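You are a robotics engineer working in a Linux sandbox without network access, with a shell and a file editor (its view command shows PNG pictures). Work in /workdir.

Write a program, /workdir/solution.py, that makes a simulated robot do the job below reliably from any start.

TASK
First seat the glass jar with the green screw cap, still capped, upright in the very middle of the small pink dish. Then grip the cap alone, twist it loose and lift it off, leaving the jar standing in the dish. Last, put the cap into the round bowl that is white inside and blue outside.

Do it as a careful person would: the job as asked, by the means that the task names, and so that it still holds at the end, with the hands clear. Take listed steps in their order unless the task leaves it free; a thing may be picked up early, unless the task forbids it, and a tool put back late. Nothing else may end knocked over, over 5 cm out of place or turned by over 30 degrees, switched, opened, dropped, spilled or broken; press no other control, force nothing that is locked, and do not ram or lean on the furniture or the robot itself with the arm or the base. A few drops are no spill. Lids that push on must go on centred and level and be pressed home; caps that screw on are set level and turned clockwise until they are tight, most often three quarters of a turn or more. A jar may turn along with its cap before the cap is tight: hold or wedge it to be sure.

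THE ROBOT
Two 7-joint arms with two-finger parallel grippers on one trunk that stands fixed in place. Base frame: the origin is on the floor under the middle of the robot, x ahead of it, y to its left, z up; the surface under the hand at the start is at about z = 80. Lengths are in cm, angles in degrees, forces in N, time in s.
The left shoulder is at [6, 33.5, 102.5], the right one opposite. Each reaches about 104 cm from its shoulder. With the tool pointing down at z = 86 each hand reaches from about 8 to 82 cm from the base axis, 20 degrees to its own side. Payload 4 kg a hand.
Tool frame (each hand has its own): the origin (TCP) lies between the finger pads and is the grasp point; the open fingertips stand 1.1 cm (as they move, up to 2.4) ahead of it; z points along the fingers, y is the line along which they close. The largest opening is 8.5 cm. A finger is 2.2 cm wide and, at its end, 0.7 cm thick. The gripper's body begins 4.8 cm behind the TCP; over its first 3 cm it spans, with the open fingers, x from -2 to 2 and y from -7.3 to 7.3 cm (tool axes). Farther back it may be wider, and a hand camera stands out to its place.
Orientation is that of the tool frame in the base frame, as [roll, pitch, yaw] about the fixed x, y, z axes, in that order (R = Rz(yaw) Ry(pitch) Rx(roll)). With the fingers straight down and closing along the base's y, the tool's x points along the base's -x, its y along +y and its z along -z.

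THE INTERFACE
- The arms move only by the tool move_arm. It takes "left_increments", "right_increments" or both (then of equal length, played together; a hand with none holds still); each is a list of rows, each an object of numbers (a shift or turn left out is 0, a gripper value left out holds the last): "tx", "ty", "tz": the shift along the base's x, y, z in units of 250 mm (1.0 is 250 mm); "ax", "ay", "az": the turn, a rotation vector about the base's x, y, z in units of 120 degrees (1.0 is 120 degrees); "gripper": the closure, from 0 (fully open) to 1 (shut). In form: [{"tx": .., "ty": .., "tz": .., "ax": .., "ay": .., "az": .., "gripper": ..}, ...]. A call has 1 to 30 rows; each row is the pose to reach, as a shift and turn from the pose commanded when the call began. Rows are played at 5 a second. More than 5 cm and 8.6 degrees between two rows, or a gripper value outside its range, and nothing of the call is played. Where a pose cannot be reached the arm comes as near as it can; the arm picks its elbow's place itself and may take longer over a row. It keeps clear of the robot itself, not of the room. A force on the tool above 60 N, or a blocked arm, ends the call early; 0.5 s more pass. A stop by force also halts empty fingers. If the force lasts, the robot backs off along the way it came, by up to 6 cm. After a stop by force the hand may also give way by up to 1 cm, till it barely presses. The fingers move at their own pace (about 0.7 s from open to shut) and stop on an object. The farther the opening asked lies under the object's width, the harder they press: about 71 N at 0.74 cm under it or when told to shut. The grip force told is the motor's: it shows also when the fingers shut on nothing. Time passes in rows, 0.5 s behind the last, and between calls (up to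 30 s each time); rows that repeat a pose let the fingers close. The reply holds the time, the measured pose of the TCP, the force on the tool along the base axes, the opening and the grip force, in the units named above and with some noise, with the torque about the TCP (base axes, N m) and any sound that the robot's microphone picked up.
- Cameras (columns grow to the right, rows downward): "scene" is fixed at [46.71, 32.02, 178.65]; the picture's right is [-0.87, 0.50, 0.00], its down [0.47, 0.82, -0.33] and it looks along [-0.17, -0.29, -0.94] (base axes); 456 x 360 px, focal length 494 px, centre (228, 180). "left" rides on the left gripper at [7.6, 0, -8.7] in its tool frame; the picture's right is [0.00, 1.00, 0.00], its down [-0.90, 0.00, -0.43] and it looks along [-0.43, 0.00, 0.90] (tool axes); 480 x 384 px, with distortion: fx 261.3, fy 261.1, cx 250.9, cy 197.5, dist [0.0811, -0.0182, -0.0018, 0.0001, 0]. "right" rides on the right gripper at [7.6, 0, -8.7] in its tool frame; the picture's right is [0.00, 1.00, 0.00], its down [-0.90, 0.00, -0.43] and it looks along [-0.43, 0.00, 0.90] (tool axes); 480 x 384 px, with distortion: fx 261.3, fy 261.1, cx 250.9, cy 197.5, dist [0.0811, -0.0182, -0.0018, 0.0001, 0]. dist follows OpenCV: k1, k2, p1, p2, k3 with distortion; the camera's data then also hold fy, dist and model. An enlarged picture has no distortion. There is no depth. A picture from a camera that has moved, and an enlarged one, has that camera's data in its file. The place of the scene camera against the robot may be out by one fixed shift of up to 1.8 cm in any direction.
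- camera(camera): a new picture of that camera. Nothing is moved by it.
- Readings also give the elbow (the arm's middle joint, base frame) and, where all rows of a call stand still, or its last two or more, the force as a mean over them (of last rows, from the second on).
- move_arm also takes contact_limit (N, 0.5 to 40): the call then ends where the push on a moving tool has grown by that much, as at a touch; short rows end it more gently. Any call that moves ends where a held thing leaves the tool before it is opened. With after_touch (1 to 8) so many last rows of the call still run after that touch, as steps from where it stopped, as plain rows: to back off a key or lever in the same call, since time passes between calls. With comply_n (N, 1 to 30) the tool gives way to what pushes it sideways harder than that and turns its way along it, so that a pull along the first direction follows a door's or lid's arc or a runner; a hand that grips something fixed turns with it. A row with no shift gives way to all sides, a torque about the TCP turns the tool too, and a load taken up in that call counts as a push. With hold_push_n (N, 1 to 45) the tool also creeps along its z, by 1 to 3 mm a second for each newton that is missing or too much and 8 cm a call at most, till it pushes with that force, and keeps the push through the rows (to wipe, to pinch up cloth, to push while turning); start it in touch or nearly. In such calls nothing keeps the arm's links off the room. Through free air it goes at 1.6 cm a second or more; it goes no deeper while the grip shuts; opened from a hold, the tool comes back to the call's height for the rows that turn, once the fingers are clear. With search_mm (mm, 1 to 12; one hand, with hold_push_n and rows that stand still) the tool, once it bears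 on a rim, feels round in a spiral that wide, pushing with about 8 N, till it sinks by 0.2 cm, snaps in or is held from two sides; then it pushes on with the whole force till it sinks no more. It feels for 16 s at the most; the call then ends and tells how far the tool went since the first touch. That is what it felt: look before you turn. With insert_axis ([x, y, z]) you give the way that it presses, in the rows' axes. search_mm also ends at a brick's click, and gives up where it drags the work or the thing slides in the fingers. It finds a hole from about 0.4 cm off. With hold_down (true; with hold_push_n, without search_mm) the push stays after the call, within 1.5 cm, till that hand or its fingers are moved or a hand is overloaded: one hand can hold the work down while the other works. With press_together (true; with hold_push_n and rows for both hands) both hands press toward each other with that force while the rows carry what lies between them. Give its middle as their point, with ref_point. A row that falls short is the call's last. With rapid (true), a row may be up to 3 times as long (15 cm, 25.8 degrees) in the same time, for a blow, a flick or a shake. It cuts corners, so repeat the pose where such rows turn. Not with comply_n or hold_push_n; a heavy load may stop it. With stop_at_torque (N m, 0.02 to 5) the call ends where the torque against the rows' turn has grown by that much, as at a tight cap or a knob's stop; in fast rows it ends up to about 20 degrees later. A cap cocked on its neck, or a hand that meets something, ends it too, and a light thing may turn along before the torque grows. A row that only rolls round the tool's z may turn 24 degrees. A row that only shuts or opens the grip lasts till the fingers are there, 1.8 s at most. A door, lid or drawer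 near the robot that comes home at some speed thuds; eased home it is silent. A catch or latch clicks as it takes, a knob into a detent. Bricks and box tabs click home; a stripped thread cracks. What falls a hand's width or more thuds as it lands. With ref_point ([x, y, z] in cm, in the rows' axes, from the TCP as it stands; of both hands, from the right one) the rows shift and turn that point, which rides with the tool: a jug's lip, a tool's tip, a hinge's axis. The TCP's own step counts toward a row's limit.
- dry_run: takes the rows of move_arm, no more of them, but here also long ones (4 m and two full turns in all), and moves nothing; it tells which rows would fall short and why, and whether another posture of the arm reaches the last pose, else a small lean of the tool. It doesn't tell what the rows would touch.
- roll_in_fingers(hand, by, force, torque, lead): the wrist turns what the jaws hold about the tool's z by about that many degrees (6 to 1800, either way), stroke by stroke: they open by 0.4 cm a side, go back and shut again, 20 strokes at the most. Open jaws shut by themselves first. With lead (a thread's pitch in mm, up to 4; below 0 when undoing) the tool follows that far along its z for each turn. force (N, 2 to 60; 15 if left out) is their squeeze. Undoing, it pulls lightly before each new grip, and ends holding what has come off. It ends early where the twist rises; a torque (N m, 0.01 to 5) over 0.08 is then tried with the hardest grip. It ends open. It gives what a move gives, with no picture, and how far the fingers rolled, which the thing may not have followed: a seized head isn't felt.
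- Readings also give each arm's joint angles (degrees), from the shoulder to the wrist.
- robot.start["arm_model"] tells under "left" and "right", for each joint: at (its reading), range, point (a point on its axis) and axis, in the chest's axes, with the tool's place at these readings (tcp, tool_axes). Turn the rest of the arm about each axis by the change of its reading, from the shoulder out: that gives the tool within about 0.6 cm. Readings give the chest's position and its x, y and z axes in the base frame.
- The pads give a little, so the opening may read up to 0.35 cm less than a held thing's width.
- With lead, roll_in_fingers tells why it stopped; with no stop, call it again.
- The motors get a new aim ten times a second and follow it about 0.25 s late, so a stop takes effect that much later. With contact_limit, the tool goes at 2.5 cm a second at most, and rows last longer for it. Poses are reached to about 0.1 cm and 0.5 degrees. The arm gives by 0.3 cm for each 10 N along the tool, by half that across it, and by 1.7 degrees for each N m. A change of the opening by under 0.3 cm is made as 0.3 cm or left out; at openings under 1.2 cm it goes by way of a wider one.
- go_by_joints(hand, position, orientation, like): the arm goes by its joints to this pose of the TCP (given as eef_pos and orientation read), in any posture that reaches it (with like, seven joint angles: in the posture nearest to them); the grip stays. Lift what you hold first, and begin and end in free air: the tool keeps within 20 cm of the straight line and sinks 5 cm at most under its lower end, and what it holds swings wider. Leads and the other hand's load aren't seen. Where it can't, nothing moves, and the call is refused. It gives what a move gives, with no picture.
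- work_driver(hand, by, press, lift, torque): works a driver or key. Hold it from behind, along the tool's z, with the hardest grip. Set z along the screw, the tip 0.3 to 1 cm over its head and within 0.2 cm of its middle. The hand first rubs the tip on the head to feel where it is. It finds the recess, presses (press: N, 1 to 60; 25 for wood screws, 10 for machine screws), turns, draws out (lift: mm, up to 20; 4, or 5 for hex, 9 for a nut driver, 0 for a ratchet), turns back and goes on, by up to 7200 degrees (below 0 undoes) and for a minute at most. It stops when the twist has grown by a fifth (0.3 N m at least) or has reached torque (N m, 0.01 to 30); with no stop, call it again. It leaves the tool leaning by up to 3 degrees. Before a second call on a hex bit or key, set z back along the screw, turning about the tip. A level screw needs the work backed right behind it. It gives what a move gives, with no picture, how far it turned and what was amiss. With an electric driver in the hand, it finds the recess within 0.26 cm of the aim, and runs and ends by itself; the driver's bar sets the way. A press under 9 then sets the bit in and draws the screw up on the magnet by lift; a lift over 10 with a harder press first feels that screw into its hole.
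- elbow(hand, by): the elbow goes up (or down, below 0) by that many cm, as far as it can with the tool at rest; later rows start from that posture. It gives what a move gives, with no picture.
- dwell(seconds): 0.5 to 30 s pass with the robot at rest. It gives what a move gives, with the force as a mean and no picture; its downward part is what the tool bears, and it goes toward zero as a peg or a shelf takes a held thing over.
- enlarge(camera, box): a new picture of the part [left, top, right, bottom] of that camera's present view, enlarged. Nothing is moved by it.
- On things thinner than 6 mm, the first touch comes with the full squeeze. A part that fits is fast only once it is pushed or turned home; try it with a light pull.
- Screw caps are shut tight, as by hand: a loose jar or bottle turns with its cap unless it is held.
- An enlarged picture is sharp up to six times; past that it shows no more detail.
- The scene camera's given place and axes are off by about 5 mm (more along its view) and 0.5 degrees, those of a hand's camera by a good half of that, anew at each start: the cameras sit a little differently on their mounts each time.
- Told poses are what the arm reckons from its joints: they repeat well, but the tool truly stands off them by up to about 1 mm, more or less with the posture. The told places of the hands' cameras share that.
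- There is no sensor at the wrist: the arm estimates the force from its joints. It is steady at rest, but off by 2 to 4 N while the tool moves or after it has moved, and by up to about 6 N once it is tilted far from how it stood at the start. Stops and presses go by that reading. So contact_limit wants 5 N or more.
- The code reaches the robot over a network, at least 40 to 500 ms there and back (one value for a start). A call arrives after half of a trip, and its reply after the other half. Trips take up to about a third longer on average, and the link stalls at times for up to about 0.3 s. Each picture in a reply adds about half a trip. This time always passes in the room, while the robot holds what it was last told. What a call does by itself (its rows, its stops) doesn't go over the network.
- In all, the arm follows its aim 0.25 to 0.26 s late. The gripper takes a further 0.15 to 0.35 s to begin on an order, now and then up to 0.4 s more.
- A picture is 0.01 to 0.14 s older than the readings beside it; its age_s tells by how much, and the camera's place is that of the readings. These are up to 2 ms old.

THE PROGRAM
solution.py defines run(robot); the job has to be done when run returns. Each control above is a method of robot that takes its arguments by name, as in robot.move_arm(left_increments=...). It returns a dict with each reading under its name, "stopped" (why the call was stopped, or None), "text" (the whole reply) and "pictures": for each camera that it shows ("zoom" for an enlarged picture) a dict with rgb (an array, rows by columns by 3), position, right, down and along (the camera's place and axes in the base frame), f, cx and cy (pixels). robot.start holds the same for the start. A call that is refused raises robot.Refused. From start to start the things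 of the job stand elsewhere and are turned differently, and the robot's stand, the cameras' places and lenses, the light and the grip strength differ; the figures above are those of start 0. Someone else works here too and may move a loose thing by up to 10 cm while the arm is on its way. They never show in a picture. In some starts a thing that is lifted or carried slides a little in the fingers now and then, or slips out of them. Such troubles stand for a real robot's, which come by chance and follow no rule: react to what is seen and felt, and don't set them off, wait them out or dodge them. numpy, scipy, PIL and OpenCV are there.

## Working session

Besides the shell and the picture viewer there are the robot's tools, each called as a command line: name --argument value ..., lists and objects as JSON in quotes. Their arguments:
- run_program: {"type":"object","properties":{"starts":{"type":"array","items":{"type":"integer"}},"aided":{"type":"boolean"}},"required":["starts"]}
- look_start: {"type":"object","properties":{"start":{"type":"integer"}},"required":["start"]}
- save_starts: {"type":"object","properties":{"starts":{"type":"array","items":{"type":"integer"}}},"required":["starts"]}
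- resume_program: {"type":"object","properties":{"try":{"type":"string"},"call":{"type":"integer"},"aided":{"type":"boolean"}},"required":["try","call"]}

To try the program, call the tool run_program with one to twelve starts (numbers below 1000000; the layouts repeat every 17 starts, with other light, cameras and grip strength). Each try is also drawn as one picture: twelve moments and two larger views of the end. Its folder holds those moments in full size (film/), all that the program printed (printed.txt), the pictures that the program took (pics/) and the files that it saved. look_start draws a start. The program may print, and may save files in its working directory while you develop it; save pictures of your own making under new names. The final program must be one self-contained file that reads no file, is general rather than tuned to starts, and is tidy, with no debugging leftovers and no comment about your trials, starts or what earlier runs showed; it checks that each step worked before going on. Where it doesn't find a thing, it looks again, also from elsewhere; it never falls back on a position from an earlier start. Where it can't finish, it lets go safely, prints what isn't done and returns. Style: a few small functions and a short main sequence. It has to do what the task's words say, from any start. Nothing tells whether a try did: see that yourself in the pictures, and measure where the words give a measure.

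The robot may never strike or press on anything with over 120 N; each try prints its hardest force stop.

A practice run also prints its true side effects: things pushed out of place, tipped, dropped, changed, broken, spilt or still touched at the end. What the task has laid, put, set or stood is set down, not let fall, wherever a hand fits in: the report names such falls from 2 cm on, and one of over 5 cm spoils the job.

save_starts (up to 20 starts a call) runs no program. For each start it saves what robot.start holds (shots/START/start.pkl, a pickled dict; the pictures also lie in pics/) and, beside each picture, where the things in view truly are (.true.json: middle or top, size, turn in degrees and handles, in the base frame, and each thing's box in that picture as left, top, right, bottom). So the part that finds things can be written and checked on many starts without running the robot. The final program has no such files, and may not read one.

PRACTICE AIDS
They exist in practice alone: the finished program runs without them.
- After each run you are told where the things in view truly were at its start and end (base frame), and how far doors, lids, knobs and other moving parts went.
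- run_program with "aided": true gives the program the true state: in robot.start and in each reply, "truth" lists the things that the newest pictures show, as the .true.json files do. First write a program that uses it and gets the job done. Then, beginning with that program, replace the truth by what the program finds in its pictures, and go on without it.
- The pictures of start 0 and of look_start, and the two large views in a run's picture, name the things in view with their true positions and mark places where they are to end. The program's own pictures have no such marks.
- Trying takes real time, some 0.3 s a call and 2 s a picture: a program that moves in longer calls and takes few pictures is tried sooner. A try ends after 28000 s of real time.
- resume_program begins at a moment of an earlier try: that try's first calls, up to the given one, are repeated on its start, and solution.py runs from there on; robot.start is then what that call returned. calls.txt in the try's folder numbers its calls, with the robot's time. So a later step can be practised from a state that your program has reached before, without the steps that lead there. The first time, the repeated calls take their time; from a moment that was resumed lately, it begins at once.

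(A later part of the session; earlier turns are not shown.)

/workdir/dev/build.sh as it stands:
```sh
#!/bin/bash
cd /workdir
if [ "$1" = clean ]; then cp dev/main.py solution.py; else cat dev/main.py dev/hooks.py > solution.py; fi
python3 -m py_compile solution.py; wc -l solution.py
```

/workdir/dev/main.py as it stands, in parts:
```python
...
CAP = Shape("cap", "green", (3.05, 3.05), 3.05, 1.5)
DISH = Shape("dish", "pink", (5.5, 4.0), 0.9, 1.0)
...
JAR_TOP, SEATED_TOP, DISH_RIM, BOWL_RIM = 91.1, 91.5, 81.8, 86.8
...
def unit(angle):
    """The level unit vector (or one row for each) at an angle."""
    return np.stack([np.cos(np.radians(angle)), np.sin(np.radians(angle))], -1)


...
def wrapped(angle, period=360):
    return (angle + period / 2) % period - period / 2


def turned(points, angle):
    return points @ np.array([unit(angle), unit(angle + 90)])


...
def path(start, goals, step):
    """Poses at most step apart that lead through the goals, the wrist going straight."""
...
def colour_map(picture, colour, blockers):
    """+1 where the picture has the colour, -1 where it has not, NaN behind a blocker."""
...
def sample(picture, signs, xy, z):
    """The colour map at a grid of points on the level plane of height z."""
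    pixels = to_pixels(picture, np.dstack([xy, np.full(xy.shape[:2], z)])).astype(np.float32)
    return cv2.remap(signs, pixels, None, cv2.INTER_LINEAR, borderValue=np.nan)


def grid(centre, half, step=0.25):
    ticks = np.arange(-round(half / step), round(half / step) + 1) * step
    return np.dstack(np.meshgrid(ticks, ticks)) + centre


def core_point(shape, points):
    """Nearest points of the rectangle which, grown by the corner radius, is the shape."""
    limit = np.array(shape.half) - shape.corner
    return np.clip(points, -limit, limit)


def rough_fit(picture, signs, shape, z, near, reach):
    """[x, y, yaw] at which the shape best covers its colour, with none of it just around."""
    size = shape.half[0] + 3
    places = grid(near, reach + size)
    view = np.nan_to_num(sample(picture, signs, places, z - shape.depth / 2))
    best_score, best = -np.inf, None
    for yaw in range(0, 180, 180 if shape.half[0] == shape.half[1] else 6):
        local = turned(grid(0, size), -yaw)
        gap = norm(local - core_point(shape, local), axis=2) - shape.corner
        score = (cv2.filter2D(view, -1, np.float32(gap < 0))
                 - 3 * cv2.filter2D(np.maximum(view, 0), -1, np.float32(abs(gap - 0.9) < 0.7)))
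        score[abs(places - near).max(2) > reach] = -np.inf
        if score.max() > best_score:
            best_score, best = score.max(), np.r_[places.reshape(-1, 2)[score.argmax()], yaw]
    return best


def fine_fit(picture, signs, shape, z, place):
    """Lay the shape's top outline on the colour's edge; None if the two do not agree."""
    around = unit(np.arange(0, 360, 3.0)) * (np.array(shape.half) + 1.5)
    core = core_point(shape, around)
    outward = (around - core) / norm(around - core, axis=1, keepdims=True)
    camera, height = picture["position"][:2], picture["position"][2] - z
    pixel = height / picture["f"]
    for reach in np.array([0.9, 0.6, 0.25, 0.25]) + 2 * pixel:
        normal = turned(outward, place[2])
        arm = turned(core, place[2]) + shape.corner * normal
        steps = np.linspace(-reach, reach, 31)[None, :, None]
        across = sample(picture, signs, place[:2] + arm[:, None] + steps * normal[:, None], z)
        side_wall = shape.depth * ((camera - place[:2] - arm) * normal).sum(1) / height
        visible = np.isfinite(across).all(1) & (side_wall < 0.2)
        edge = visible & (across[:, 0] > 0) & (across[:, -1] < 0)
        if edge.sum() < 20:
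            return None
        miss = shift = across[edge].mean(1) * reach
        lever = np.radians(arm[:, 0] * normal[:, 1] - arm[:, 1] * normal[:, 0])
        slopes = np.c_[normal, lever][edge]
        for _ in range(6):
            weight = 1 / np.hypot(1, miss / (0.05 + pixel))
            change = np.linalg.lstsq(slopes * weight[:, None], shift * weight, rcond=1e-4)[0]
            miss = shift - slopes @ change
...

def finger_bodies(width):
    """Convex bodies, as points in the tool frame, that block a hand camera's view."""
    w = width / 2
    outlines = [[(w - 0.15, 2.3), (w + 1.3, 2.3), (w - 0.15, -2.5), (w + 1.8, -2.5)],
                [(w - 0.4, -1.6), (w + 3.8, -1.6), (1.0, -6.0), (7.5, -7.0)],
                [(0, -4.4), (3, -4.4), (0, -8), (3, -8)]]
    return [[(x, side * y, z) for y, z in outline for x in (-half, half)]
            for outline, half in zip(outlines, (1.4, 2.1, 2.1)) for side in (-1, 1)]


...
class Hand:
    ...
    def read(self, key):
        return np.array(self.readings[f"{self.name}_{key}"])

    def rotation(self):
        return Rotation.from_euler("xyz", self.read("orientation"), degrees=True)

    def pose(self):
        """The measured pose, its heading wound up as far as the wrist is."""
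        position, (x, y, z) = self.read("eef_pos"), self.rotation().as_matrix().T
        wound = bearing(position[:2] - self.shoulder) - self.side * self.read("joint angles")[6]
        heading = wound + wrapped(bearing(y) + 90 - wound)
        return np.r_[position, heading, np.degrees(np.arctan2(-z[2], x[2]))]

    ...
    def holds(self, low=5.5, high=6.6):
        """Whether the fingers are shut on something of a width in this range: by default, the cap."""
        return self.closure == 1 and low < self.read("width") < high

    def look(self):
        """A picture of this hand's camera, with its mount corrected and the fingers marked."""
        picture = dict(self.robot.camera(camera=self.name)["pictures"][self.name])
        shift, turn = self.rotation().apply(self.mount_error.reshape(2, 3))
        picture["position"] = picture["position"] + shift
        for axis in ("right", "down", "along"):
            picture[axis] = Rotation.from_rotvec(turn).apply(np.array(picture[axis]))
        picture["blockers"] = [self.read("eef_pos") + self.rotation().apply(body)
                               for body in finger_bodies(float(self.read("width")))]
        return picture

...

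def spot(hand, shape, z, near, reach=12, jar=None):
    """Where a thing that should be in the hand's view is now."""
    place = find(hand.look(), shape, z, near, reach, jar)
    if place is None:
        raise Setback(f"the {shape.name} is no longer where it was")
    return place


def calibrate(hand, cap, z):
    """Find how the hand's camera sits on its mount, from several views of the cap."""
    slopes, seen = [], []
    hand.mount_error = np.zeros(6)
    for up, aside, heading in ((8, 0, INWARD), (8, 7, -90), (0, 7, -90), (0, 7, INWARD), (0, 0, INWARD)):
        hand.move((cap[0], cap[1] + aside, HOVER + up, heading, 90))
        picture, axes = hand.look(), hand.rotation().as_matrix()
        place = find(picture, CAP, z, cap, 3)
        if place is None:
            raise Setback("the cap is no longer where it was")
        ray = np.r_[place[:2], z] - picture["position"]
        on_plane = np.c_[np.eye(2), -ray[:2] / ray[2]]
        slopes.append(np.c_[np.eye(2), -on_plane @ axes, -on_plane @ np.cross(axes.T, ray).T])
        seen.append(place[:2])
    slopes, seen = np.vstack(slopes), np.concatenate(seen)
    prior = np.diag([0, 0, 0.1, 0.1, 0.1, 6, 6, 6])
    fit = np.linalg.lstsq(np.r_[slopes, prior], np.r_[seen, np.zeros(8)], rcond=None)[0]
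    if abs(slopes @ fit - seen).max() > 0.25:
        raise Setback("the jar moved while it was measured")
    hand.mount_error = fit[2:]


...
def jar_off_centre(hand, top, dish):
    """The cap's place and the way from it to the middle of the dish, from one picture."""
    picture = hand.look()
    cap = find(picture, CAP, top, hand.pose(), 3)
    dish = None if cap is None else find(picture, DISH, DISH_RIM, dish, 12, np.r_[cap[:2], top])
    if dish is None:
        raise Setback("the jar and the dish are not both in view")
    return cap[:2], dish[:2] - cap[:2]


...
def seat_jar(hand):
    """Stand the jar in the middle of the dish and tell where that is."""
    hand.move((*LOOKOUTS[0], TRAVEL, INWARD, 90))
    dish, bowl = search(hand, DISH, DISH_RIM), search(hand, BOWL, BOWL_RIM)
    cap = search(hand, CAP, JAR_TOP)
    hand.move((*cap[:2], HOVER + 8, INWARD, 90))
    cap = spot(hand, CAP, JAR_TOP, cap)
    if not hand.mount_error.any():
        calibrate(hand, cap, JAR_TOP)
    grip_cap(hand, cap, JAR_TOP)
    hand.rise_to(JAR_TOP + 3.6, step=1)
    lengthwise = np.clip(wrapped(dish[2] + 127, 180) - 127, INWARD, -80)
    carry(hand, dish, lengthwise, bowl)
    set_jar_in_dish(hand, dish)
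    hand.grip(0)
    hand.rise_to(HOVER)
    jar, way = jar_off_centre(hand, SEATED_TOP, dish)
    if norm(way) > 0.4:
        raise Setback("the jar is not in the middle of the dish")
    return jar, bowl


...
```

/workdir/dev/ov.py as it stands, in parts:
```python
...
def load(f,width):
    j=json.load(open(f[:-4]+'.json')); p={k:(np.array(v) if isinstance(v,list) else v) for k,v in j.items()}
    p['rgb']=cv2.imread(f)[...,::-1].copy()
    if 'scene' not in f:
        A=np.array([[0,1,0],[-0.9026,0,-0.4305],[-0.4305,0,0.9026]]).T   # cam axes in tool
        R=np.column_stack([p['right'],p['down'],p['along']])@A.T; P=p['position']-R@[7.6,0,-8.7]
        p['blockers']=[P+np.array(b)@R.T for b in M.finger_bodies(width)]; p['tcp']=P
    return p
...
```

View /workdir/dev/a.png

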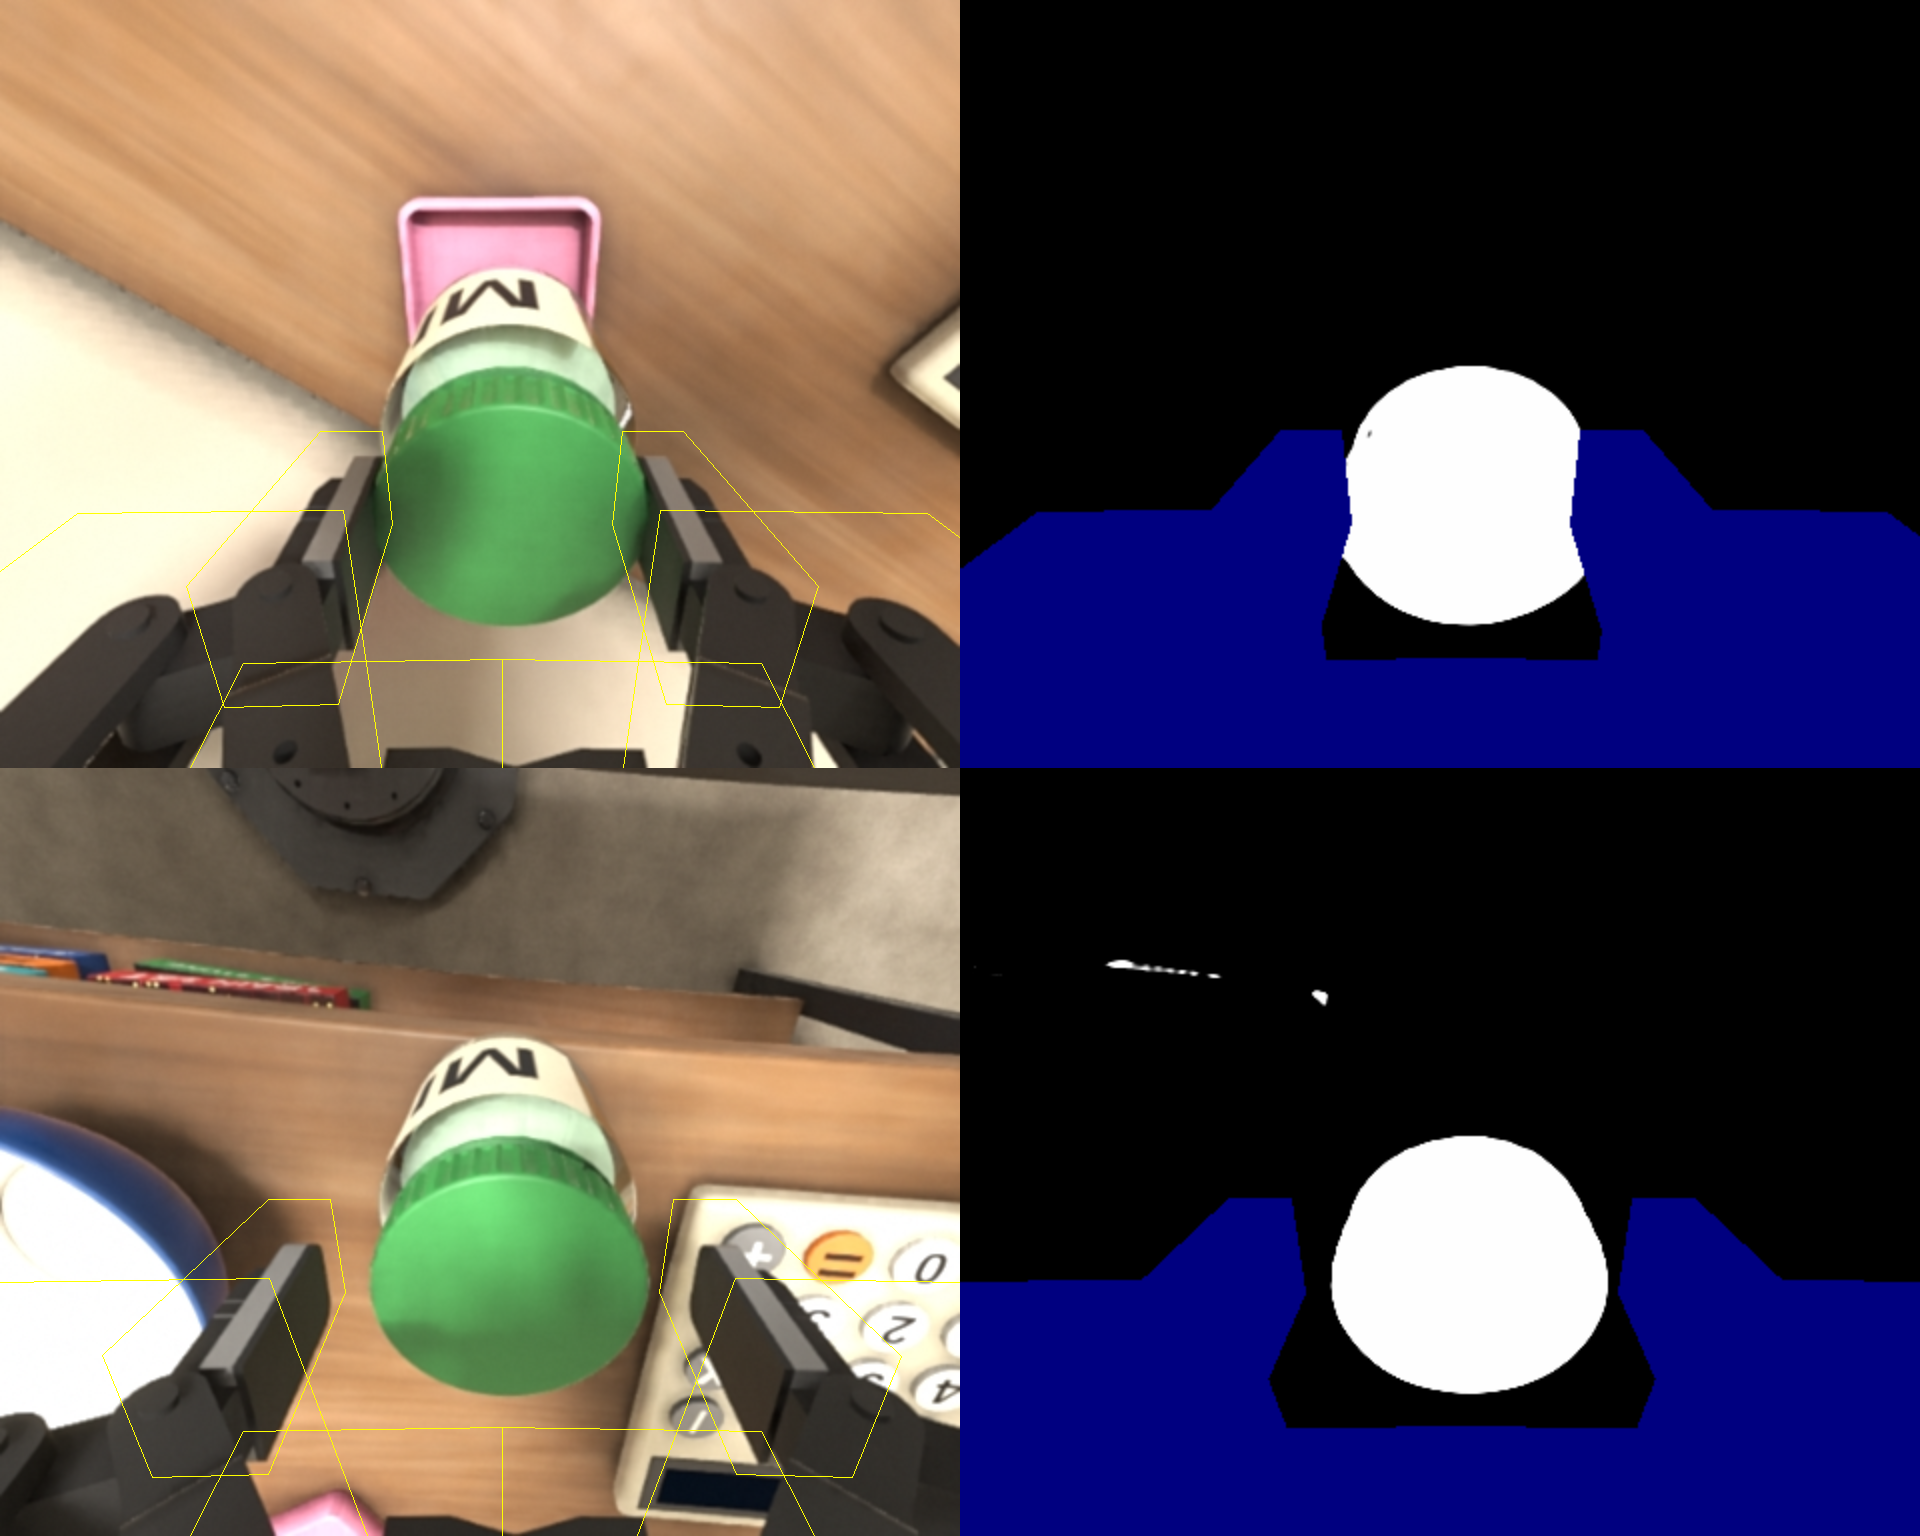

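```bash
cd /workdir; python3 - <<'E'
s=open('dev/main.py').read()
a=s.index('def rough_fit'); b=s.index('def finger_bodies')
s=s[:a]+'''def rough_fit(picture, signs, shape, z, near, reach):
    """The place at which the shape best covers its colour, with none of it just around."""
    size = shape.half[0] + 3
    places = grid(near, reach + size)
    view = np.nan_to_num(sample(picture, signs, places, z - shape.depth / 2))
    best_score, best = -np.inf, None
    for yaw in range(0, 180, 180 if shape.half[0] == shape.half[1] else 6):
        local = turned(grid(0, size), -yaw)
        gap = norm(local - core_point(shape, local), axis=2) - shape.corner
        score = (cv2.filter2D(view, -1, np.float32(gap < 0))
                 - 3 * cv2.filter2D(np.maximum(view, 0), -1, np.float32(abs(gap - 0.9) < 0.7)))
        score[abs(places - near).max(2) > reach] = -np.inf
        if score.max() > best_score:
            best_score, best = score.max(), np.r_[places.reshape(-1, 2)[score.argmax()], z, yaw]
    return best


def fine_fit(picture, signs, shape, place, free_z):
    """Lay the shape's top outline on the colour's edge; None if the two do not agree."""
    around = unit(np.arange(0, 360, 3.0)) * (np.array(shape.half) + 1.5)
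    core = core_point(shape, around)
    outward = (around - core) / norm(around - core, axis=1, keepdims=True)
    camera = picture["position"]
    pixel = (camera[2] - place[2]) / picture["f"]
    for reach in np.array([0.9, 0.6, 0.4, 0.25, 0.25]) + 2 * pixel:
        normal = turned(outward, place[3])
        arm = turned(core, place[3]) + shape.corner * normal
        steps = np.linspace(-reach, reach, 31)[None, :, None] * normal[:, None]
        across = sample(picture, signs, place[:2] + arm[:, None] + steps, place[2])
        overhang = ((place[:2] + arm - camera[:2]) * normal).sum(1) / (camera[2] - place[2])
        visible = np.isfinite(across).all(1) & (overhang * shape.depth > -0.2)
        edge = visible & (across[:, 0] > 0) & (across[:, -1] < 0)
        if edge.sum() < 20:
            return None
        miss = shift = across[edge].mean(1) * reach
        lever = np.radians(arm[:, 0] * normal[:, 1] - arm[:, 1] * normal[:, 0])
        slopes = np.c_[normal, overhang * free_z, lever][edge]
        for _ in range(6):
            weight = 1 / np.hypot(1, miss / (0.05 + pixel))
            change = np.linalg.lstsq(slopes * weight[:, None], shift * weight, rcond=1e-4)[0]
            miss = shift - slopes @ change
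        place = place + change
    agreeing = (abs(miss) < 0.04 * shape.half[0] + pixel).sum()
    return place if agreeing >= max(20, 0.6 * visible.sum()) else None


def find(picture, shape, z, near=(45, 5), reach=32, blockers=None, free_z=False):
    """The place [x, y, z, yaw] of the shape whose top is at height z, or None."""
    signs = colour_map(picture, shape.colour, picture.get("fingers", []) if blockers is None else blockers)
    place = rough_fit(picture, signs, shape, z, np.array(near[:2], float), reach)
    return fine_fit(picture, signs, shape, place, free_z)


def jar_body(cap):
    """Points that span the jar under this cap."""
    ring = cap[:2] + 3.8 * unit(np.arange(0, 360, 15))
    return np.array([(*xy, cap[2] - down) for xy in ring for down in (0, 11.2)])


'''+s[b:]
s=s.replace('picture["blockers"] = [self.read("eef_pos") + self.rotation().apply(body)\n                               for','picture["fingers"] = [self.read("eef_pos") + self.rotation().apply(body)\n                              for')
s=s.replace('def spot(hand, shape, z, near, reach=12, jar=None):','def spot(hand, shape, z, near):').replace('find(hand.look(), shape, z, near, reach, jar)','find(hand.look(), shape, z, near, 12)')
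s=s.replace('''    cap = find(picture, CAP, top, hand.pose(), 3)
    dish = None if cap is None else find(picture, DISH, DISH_RIM, dish, 12, np.r_[cap[:2], top])
    if dish is None:''','''    cap = find(picture, CAP, top, hand.pose(), 3, blockers=[], free_z=hand.holds())
    if cap is not None:
        dish = find(picture, DISH, DISH_RIM, dish, 12, picture["fingers"] + [jar_body(cap)])
    if cap is None or dish is None:''')
s=s.replace('wrapped(dish[2] + 127','wrapped(dish[3] + 127').replace('ray = np.r_[place[:2], z] - picture','ray = place[:3] - picture')
open('dev/main.py','w').write(s)
E
sed -i "s/'blockers'/'fingers'/g" dev/ov.py
python3 - <<'E'
import sys; sys.path.insert(0,'/workdir/dev')
from ov import *; np.set_printoptions(precision=2,suppress=True)
import glob
for r in ('010_start0','010_start4'):
    p=load(sorted(glob.glob(f'/workdir/runs/{r}/pics/*_left.png'))[-1],6.07)
    for dz in (0.3,1.0,1.6,-0.5):
        c=M.find(p,M.CAP,p['tcp'][2]-dz,p['tcp'],3,[],True); print(p['tcp'],c,M.find(p,M.CAP,p['tcp'][2]-dz,p['tcp'],3,[]), None if c is None else M.find(p,M.DISH,81.8,p['tcp'],12,p['fingers']+[M.jar_body(c)]))
E
dev/build.sh
```

```text
[60.08 15.28 94.65] [59.87 15.35 94.17 -0.  ] [59.71 15.23 94.35  0.  ] [60.05 15.15 81.8  36.23]
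[60.08 15.28 94.65] [59.87 15.35 94.17  0.  ] [60.43 15.68 93.65 -0.  ] [60.05 15.15 81.8  36.23]
[60.08 15.28 94.65] [59.87 15.35 94.17 -0.  ] None [60.05 15.15 81.8  36.23]
[60.08 15.28 94.65] [59.87 15.35 94.17 -0.  ] None [60.05 15.15 81.8  36.23]
[48.97 14.45 94.64] [48.59 15.14 93.92  0.  ] [48.75 14.63 94.34  0.  ] [ 48.66  14.55  81.8  105.06]
[48.97 14.45 94.64] [48.6  15.14 93.92 -0.  ] [48.5  15.49 93.64 -0.  ] [ 48.66  14.55  81.8  105.06]
[48.97 14.45 94.64] [48.6  15.12 93.93 -0.  ] None [ 48.66  14.55  81.8  105.06]
[48.97 14.45 94.64] [48.59 15.15 93.91  0.  ] None [ 48.66  14.55  81.8  105.06]
578 solution.py
```

run_program --starts '[0,1]' --aided true

```text
start 0: the program ran to its end; ended at 61 s after 41 calls; force stops 0; side effects: mint jar/cap is still touched; picture: runs/011_start0/film.png
truly, at the start (base frame, cm): mint jar middle [30.1, 22.6, 85.4], turned -1.0 degrees; jewellery dish top [60.3, 15.0, 80.3], turned 35.0 degrees; lid middle [30.1, 22.6, 90.4], turned -1.0 degrees; cereal bowl top [36.3, 5.8, 80.8], turned 25.0 degrees; cereal bowl middle [36.3, 5.8, 83.4], turned 25.0 degrees; calculator seven key middle [43.7, 43.1, 82.4], slid to -0.0 (shut 0.0, open 0.2); calculator four key middle [40.5, 43.1, 82.4], slid to -0.0 (shut 0.0, open 0.2); calculator eight key middle [43.7, 39.7, 82.4], slid to -0.0 (shut 0.0, open 0.2); calculator one key middle [37.3, 43.1, 82.4], slid to -0.0 (shut 0.0, open 0.2); calculator five key middle [40.5, 39.7, 82.4], slid to -0.0 (shut 0.0, open 0.2); cased card middle [54.0, 57.0, 80.3], turned -84.0 degrees; calculator two key middle [37.3, 39.7, 82.4], slid to -0.0 (shut 0.0, open 0.2); calculator clear key middle [34.1, 43.1, 82.4], slid to -0.0 (shut 0.0, open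 0.2); calculator nine key middle [43.7, 36.3, 82.4], slid to -0.0 (shut 0.0, open 0.2); calculator middle [42.0, 38.0, 81.1], turned -90.0 degrees; cased card middle [37.0, 58.0, 80.3], turned -98.0 degrees
truly, at the end (base frame, cm): mint jar middle [60.3, 15.1, 88.6], turned 28.0 degrees; lid middle [60.3, 15.0, 93.6], turned 28.0 degrees; cereal bowl top [36.3, 5.8, 80.8], turned 25.0 degrees; jewellery dish middle [60.3, 15.0, 80.9], turned 35.0 degrees; calculator divide key middle [43.7, 32.9, 82.4], slid to -0.0 (shut 0.0, open 0.2); cereal bowl middle [36.3, 5.8, 83.4], turned 25.0 degrees; calculator times key middle [40.5, 32.9, 82.4], slid to -0.0 (shut 0.0, open 0.2); arcade game right button middle [38.5, -36.5, 88.2], slid to -0.0 (shut 0.0, open 0.3); arcade game left button middle [38.5, -32.0, 88.2], slid to -0.0 (shut 0.0, open 0.3); arcade game start button middle [38.5, -44.0, 88.2], slid to -0.0 (shut 0.0, open 0.3); calculator six key middle [40.5, 36.3, 82.4], slid to -0.0 (shut 0.0, open 0.2); calculator minus key middle [37.3, 32.9, 82.4], slid to -0.0 (shut 0.0, open 0.2); arcade game middle [47.5, -42.0, 101.3], turned -90.0 degrees; calculator middle [42.0, 38.0, 81.1], turned -90.0 degrees; arcade game fire button middle [38.5, -51.5, 88.2], slid to -0.0 (shut 0.0, open 0.3); calculator three key middle [37.3, 36.3, 82.4], slid to -0.0 (shut 0.0, open 0.2)
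truly, parts that move: calculator seven key slides from 0 (shut) to 2 (open) mm: -0 at the start, -0 to -0 on the way, -0 at the end; calculator four key slides from 0 (shut) to 2 (open) mm: -0 at the start, -0 to -0 on the way, -0 at the end; calculator eight key slides from 0 (shut) to 2 (open) mm: -0 at the start, -0 to -0 on the way, -0 at the end; calculator one key slides from 0 (shut) to 2 (open) mm: -0 at the start, -0 to -0 on the way, -0 at the end; calculator five key slides from 0 (shut) to 2 (open) mm: -0 at the start, -0 to -0 on the way, -0 at the end; calculator two key slides from 0 (shut) to 2 (open) mm: -0 at the start, -0 to -0 on the way, -0 at the end; calculator clear key slides from 0 (shut) to 2 (open) mm: -0 at the start, -0 to -0 on the way, -0 at the end; calculator nine key slides from 0 (shut) to 2 (open) mm: -0 at the start, -0 to -0 on the way, -0 at the end
Not done: the jar does not go into the dish

start 1: the program ran to its end; ended at 80 s after 45 calls; force stops 0; side effects: none; picture: runs/011_start1/film.png
truly, at the start (base frame, cm): mint jar middle [34.4, 5.2, 85.4], turned 2.0 degrees; jewellery dish top [53.0, 4.7, 80.3], turned 82.0 degrees; lid middle [34.4, 5.2, 90.4], turned 2.0 degrees; cereal bowl top [49.7, -13.5, 80.8], turned -149.0 degrees; arcade game left button middle [38.5, -32.0, 88.2], slid to -0.0 (shut 0.0, open 0.3); cereal bowl middle [49.7, -13.5, 83.4], turned -149.0 degrees; arcade game middle [47.5, -42.0, 101.3], turned -90.0 degrees; arcade game right button middle [38.5, -36.5, 88.2], slid to -0.0 (shut 0.0, open 0.3); calculator divide key middle [43.7, 32.9, 82.4], slid to -0.0 (shut 0.0, open 0.2); calculator times key middle [40.5, 32.9, 82.4], slid to -0.0 (shut 0.0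, open 0.2); calculator nine key middle [43.7, 36.3, 82.4], slid to -0.0 (shut 0.0, open 0.2); calculator six key middle [40.5, 36.3, 82.4], slid to -0.0 (shut 0.0, open 0.2); calculator minus key middle [37.3, 32.9, 82.4], slid to -0.0 (shut 0.0, open 0.2); calculator eight key middle [43.7, 39.7, 82.4], slid to -0.0 (shut 0.0, open 0.2); calculator three key middle [37.3, 36.3, 82.4], slid to -0.0 (shut 0.0, open 0.2); calculator plus key middle [34.1, 32.9, 82.4], slid to -0.0 (shut 0.0, open 0.2)
truly, at the end (base frame, cm): mint jar middle [53.0, 4.7, 85.8], turned 79.0 degrees; lid middle [53.0, 4.7, 90.8], turned 79.0 degrees; cereal bowl top [49.7, -13.5, 80.8], turned -149.0 degrees; jewellery dish middle [53.0, 4.7, 80.9], turned 82.0 degrees; calculator divide key middle [43.7, 32.9, 82.4], slid to -0.0 (shut 0.0, open 0.2); calculator times key middle [40.5, 32.9, 82.4], slid to -0.0 (shut 0.0, open 0.2); calculator minus key middle [37.3, 32.9, 82.4], slid to -0.0 (shut 0.0, open 0.2); cereal bowl middle [49.7, -13.5, 83.4], turned -149.0 degrees; calculator six key middle [40.5, 36.3, 82.4], slid to -0.0 (shut 0.0, open 0.2); calculator plus key middle [34.1, 32.9, 82.4], slid to -0.0 (shut 0.0, open 0.2); calculator three key middle [37.3, 36.3, 82.4], slid to -0.0 (shut 0.0, open 0.2); calculator middle [42.0, 38.0, 81.1], turned -90.0 degrees; calculator equals key middle [34.1, 36.3, 82.4], slid to -0.0 (shut 0.0, open 0.2); calculator five key middle [40.5, 39.7, 82.4], slid to -0.0 (shut 0.0, open 0.2); arcade game right button middle [38.5, -36.5, 88.2], slid to -0.0 (shut 0.0, open 0.3); arcade game left button middle [38.5, -32.0, 88.2], slid to -0.0 (shut 0.0, open 0.3)
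truly, parts that move: arcade game left button slides from 0 (shut) to 3 (open) mm: -0 at the start, -0 to -0 on the way, -0 at the end; arcade game right button slides from 0 (shut) to 3 (open) mm: -0 at the start, -0 to -0 on the way, -0 at the end; calculator divide key slides from 0 (shut) to 2 (open) mm: -0 at the start, -0 to -0 on the way, -0 at the end; calculator times key slides from 0 (shut) to 2 (open) mm: -0 at the start, -0 to -0 on the way, -0 at the end; calculator nine key slides from 0 (shut) to 2 (open) mm: -0 at the start, -0 to -0 on the way, -0 at the end; calculator six key slides from 0 (shut) to 2 (open) mm: -0 at the start, -0 to -0 on the way, -0 at the end; calculator minus key slides from 0 (shut) to 2 (open) mm: -0 at the start, -0 to -0 on the way, -0 at the end; calculator eight key slides from 0 (shut) to 2 (open) mm: -0 at the start, -0 to -0 on the way, -0 at the end
solution.py:444: UserWarning: Gimbal lock detected. Setting third angle to zero since it is not possible to uniquely determine all angles.
  level_wrist(hand)
Not done: the cap is no longer where it was
```

```bash
cd /workdir; sed -n '/^GRIP_CAP/,$p' runs/011_start0/log.txt | cut -c1-200; echo; sed -n '/^GRIP_CAP/,$p' runs/011_start1/log.txt | cut -c1-200; python3 dev/ov.py $(ls runs/011_start1/pics/*left.png | tail -1) 8.5 green
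```

```text
GRIP_CAP left [29.92 22.82 91.1  -0.  ] 91.1
  #22 move l 1 t 40.2 [29.93, 22.9, 97.08] [-179.9, -0.3, -174.8] F [-0.1, -0.2, -1.7] Tz -0.05 w 8.51 q [86, -5, 61, 124, 5, 59, 147] e [7, 36, 144]  
  #23 cam left TRUE jar [30.1, 22.6, 85.4] y-1.0 t0 | lid [30.1, 22.6, 90.4] y-1.0 t0 | bowl [36.3, 5.8, 83.4] y25.0 t0
     find cap 91.1 -> [30.1  22.61 91.1  -0.  ]
  #24 move l 2 t 43.4 [30.11, 22.62, 91.4] [-179.7, 0.0, -174.9] F [-0.1, 0.0, -0.7] Tz 0.18 w 8.51 q [82, 8, 67, 131, -10, 46, 166] e [8, 27, 144]  
  #25 cam left TRUE jar [30.1, 22.6, 85.4] y-1.0 t0 | lid [30.1, 22.6, 90.4] y-1.0 t0 | bowl [36.3, 5.8, 83.4] y25.0 t0
     find cap 91.1 -> [30.   22.59 91.1  -0.  ]
  #26 move l 1 t 45.9 [30.07, 22.58, 91.42] [-179.8, 0.2, -174.9] F [0.0, 0.8, -0.4] Tz 0.2 w 6.07 q [83, 8, 67, 131, -10, 46, 166] e [8, 27, 144]  
  #27 move l 4 t 47.4 [30.12, 22.53, 94.7] [-179.9, 0.2, -175.0] F [1.5, 0.2, -3.5] Tz -0.12 w 6.07 q [88, 0, 66, 127, 0, 53, 153] e [7, 33, 145]  
CARRY left [60.12 15.3  81.8  35.01] -144.99242715646682 [36.22  6.03 86.8  -0.  ]
  #28 move l 20 t 52.1 [55.15, 16.49, 94.65] [-179.8, 0.1, -150.0] F [0.0, -0.4, -2.9] Tz -0.06 w 6.07 q [45, 38, 46, 81, -28, 72, 154] e [25, 15, 135]  
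  #29 move l 4 t 53.6 [60.09, 15.37, 94.69] [179.8, -0.1, -145.0] F [-0.7, 1.0, -4.4] Tz -0.05 w 6.07 q [40, 45, 46, 68, -31, 79, 148] e [29, 14, 132]  
SET_JAR_IN_DISH left [60.12 15.3  81.8  35.01]
  #30 cam left TRUE jar [60.1, 15.4, 88.7] y28.0 t0 | lid [60.1, 15.4, 93.7] y28.0 t0 | dish [60.3, 15.0, 80.9] y35.0 t0 | bowl [36.3, 5.8, 83.4] y25.0 t0
     find cap 94.39 -> [59.96 15.25 94.48  0.  ]
     find dish 81.8 -> [60.19 15.03 81.8  36.58]
  #31 move l 1 t 54.8 [60.3, 15.14, 94.64] [179.8, -0.1, -145.0] F [0.3, -0.5, -4.2] Tz -0.16 w 6.07 q [40, 45, 46, 68, -31, 79, 148] e [30, 14, 132]  
  #32 cam left TRUE jar [60.3, 15.1, 88.6] y28.0 t0 | lid [60.3, 15.1, 93.6] y28.0 t0 | dish [60.3, 15.0, 80.9] y35.0 t0 | bowl [36.3, 5.8, 83.4] y25.0 t0
     find cap 94.34 -> [60.19 15.   94.43  0.  ]
     find dish 81.8 -> [60.37 15.11 81.8  35.3 ]
  #33 move l 1 t 56.0 [60.54, 15.26, 94.73] [179.9, -0.1, -145.0] F [0.4, 0.4, -2.2] Tz -0.03 w 6.07 q [40, 45, 46, 67, -31, 80, 148] e [30, 14, 132]  
  #34 cam left TRUE jar [60.5, 15.3, 88.7] y28.0 t0 | lid [60.6, 15.3, 93.7] y28.0 t0 | dish [60.3, 15.0, 80.9] y35.0 t0 | bowl [36.3, 5.8, 83.4] y25.0 t0
     find cap 94.43 -> [60.41 15.18 94.46  0.  ]
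     find dish 81.8 -> [60.19 14.96 81.8  34.78]
  #35 move l 1 t 57.2 [60.27, 15.01, 94.7] [179.9, -0.1, -145.0] F [1.1, 0.9, -5.1] Tz -0.08 w 6.07 q [40, 45, 46, 68, -31, 79, 148] e [30, 14, 132]  
  #36 cam left TRUE jar [60.3, 15.1, 88.7] y28.0 t0 | lid [60.3, 15.0, 93.7] y28.0 t0 | dish [60.3, 15.0, 80.9] y35.0 t0 | bowl [36.3, 5.8, 83.4] y25.0 t0
     find cap 94.4 -> [60.18 14.94 94.45  0.  ]
     find dish 81.8 -> [60.29 15.09 81.8  35.99]
  #37 move l 1 t 58.4 [60.34, 15.11, 94.7] [-179.6, 0.1, -145.1] F [-0.6, 0.0, -4.0] Tz -0.05 w 6.07 q [40, 45, 46, 68, -31, 79, 148] e [29, 14, 132]  
  #38 cam left TRUE jar [60.4, 15.1, 88.7] y28.0 t0 | lid [60.4, 15.1, 93.7] y28.0 t0 | dish [60.3, 15.0, 80.9] y35.0 t0 | bowl [36.3, 5.8, 83.4] y25.0 t0
     find cap 94.4 -> [60.19 15.03 94.55  0.  ]
     find dish 81.8 -> [60.38 15.12 81.8  35.39]
  #39 move l 1 t 59.6 [60.63, 15.28, 94.66] [179.9, -0.1, -145.0] F [1.1, 2.0, -4.9] Tz -0.1 w 6.07 q [39, 45, 46, 67, -31, 80, 148] e [30, 14, 132]  
  #40 cam left TRUE jar [60.6, 15.3, 88.7] y28.0 t0 | lid [60.6, 15.3, 93.7] y28.0 t1 | dish [60.3, 15.0, 80.9] y35.0 t0 | bowl [36.3, 5.8, 83.4] y25.0 t0
     find cap 94.36 -> [60.53 15.17 94.41  0.  ]
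     find dish 81.8 -> [60.22 14.95 81.8  34.89]
  #41 move l 1 t 60.8 [60.3, 15.04, 94.66] [179.9, -0.1, -145.1] F [-0.1, -0.5, -4.0] Tz 0.07 w 6.07 q [40, 45, 46, 68, -31, 79, 148] e [30, 14, 132]  
!! SETBACK in set_jar_in_dish the jar does not go into the dish
!! SETBACK in seat_jar the jar does not go into the dish

GRIP_CAP left [34.19  5.23 91.1  -0.  ] 91.1
  #23 move l 1 t 39.3 [34.15, 5.29, 97.09] [-179.8, 0.0, -174.5] F [-0.7, 0.9, 0.6] Tz -0.13 w 8.52 q [0, 30, -65, 101, 29, 68, 101] e [27, 34, 139]  
  #24 cam left TRUE jar [34.4, 5.2, 85.4] y2.0 t0 | lid [34.4, 5.2, 90.4] y2.0 t0 | dish [53.0, 4.7, 80.9] y82.0 t0 | bowl [49.7, -13.5, 83.4] y-149.0 t0
     find cap 91.1 -> [34.47  5.21 91.1   0.  ]
  #25 move l 2 t 42.2 [34.49, 5.19, 91.37] [-179.9, 0.0, -175.0] F [-0.5, -0.4, 0.8] Tz -0.11 w 8.52 q [4, 34, -60, 106, 34, 60, 97] e [29, 32, 138]  
  #26 cam left TRUE jar [34.4, 5.2, 85.4] y2.0 t0 | lid [34.4, 5.2, 90.4] y2.0 t0 | dish [53.0, 4.7, 80.9] y82.0 t0 | bowl [49.7, -13.5, 83.4] y-149.0 t0
     find cap 91.1 -> [34.41  5.24 91.1   0.  ]
  #27 move l 1 t 44.3 [34.47, 5.21, 91.38] [-179.9, 0.0, -175.0] F [-0.5, -0.4, 0.7] Tz -0.09 w 6.04 q [4, 34, -60, 106, 34, 60, 97] e [29, 32, 138]  
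  #28 move l 4 t 45.6 [34.51, 5.23, 94.8] [-179.9, 0.0, -175.0] F [-1.0, -0.8, -1.7] Tz -0.23 w 6.04 q [1, 32, -64, 102, 32, 66, 99] e [28, 33, 138]  
CARRY left [52.74  4.63 81.8  82.47] -97.53414756049523 [ 50.91 -13.28  86.8   -0.  ]
  #29 move l 20 t 50.2 [49.69, 4.64, 94.62] [179.9, 0.0, -111.0] F [-0.4, 0.2, -2.2] Tz 0.08 w 6.04 q [10, 40, -41, 78, 26, 72, 58] e [32, 29, 135]  
  #30 move l 4 t 51.7 [52.74, 4.68, 94.69] [-179.9, 0.2, -97.4] F [0.0, -0.3, -1.6] Tz -0.15 w 6.04 q [12, 42, -37, 72, 25, 74, 49] e [33, 28, 134]  
SET_JAR_IN_DISH left [52.74  4.63 81.8  82.47]
  #31 cam left TRUE jar [52.8, 4.6, 88.7] y79.0 t0 | lid [52.8, 4.6, 93.7] y79.0 t0 | dish [53.0, 4.7, 80.9] y82.0 t0 | bowl [49.7, -13.5, 83.4] y-149.0 t0
     find cap 94.39 -> [52.72  4.44 94.56  0.  ]
     find dish 81.8 -> [52.92  4.51 81.8  82.43]
  #32 move l 1 t 52.6 [52.95, 4.75, 94.7] [-179.9, 0.2, -97.4] F [-1.0, -0.8, -1.9] Tz -0.18 w 6.04 q [12, 42, -37, 72, 25, 74, 49] e [33, 28, 134]  
  #33 cam left TRUE jar [53.0, 4.7, 88.7] y79.0 t0 | lid [53.0, 4.7, 93.7] y79.0 t0 | dish [53.0, 4.7, 80.9] y82.0 t0 | bowl [49.7, -13.5, 83.4] y-149.0 t0
     find cap 94.4 -> [52.94  4.52 94.55  0.  ]
     find dish 81.8 -> [52.91  4.53 81.8  82.29]
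  #34 move l 11 t 55.5 [52.97, 4.76, 91.76] [-179.9, 0.1, -97.4] F [-1.1, 0.4, -1.2] Tz -0.07 w 6.04 q [12, 43, -36, 75, 26, 70, 48] e [34, 27, 133] stopped in row 10 (left hand): the force on the too
  #35 move l 1 t 57.1 [52.98, 4.76, 91.76] [-179.9, 0.1, -97.4] F [-0.9, 0.4, 0.9] Tz -0.07 w 8.52 q [12, 43, -36, 75, 26, 70, 48] e [34, 27, 133]  
  #36 move l 2 t 58.0 [52.92, 4.73, 97.01] [179.7, -0.1, -97.4] F [0.7, 0.1, 0.8] Tz -0.08 w 8.52 q [12, 41, -37, 69, 23, 78, 50] e [33, 28, 135]  
  #37 cam left TRUE jar [53.0, 4.7, 85.8] y79.0 t0 | lid [53.0, 4.7, 90.8] y79.0 t0 | dish [53.0, 4.7, 80.9] y82.0 t0 | bowl [49.7, -13.5, 83.4] y-149.0 t0
     find cap 91.5 -> [52.96  4.66 91.5   0.  ]
     find dish 81.8 -> [52.94  4.57 81.8  82.03]
  #38 move l 20 t 62.8 [24.67, 21.96, 113.85] [-180.0, -0.3, -40.5] F [-0.4, -0.6, 0.5] Tz 0.0 w 8.52 q [-7, -15, -25, 100, -6, 93, 23] e [-5, 32, 143]  
  #39 move l 14 t 66.1 [24.09, 41.94, 115.97] [179.9, 0.4, 24.9] F [-0.2, -1.1, 0.1] Tz -0.01 w 8.52 q [-29, -15, -1, 98, 0, 97, 2] e [-4, 28, 143]  
HOLD_JAR left [52.96  4.66] -66
  #40 move l 1 t 66.8 [24.19, 41.97, 115.98] [-179.8, -0.1, 24.8] F [-0.9, -0.4, 0.3] Tz -0.04 w 8.52 q [-28, -15, -1, 98, 0, 97, 2] e [-4, 28, 143]  
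  #41 go_b l 0 t 73.0 [44.08, 51.19, 134.01] [129.6, -89.9, 75.7] F [5.3, -0.9, -1.3] Tz 0.18 w 8.52 q [-25, -28, 1, 128, 4, -10, -4] e [-12, 25, 140]  
  #42 move l 20 t 77.5 [50.64, 12.86, 104.15] [-179.7, -71.3, -62.0] F [2.9, -1.8, 1.1] Tz -0.24 w 8.52 q [16, 24, 34, 129, 83, -79, -33] e [23, 29, 141]  
  #43 move l 1 t 78.3 [49.75, 11.93, 102.7] [179.8, -69.9, -65.8] F [3.2, -2.5, 0.9] Tz -0.41 w 8.52 q [15, 26, 33, 128, 86, -80, -32] e [25, 29, 140]  
  #44 move l 8 t 80.4 [49.76, 11.9, 88.73] [179.7, -69.9, -66.1] F [3.1, -2.7, 1.9] Tz -0.34 w 8.52 q [10, 51, 28, 130, 76, -90, -8] e [38, 28, 129]  
  #45 cam left TRUE jar [53.0, 4.7, 85.8] y79.0 t0 | lid [53.0, 4.7, 90.8] y79.0 t0 | dish [53.0, 4.7, 80.9] y82.0 t0 | bowl [49.7, -13.5, 83.4] y-149.0 t0
     find cap 91.5 -> None
!! SETBACK in hold_jar the cap is no longer where it was
```

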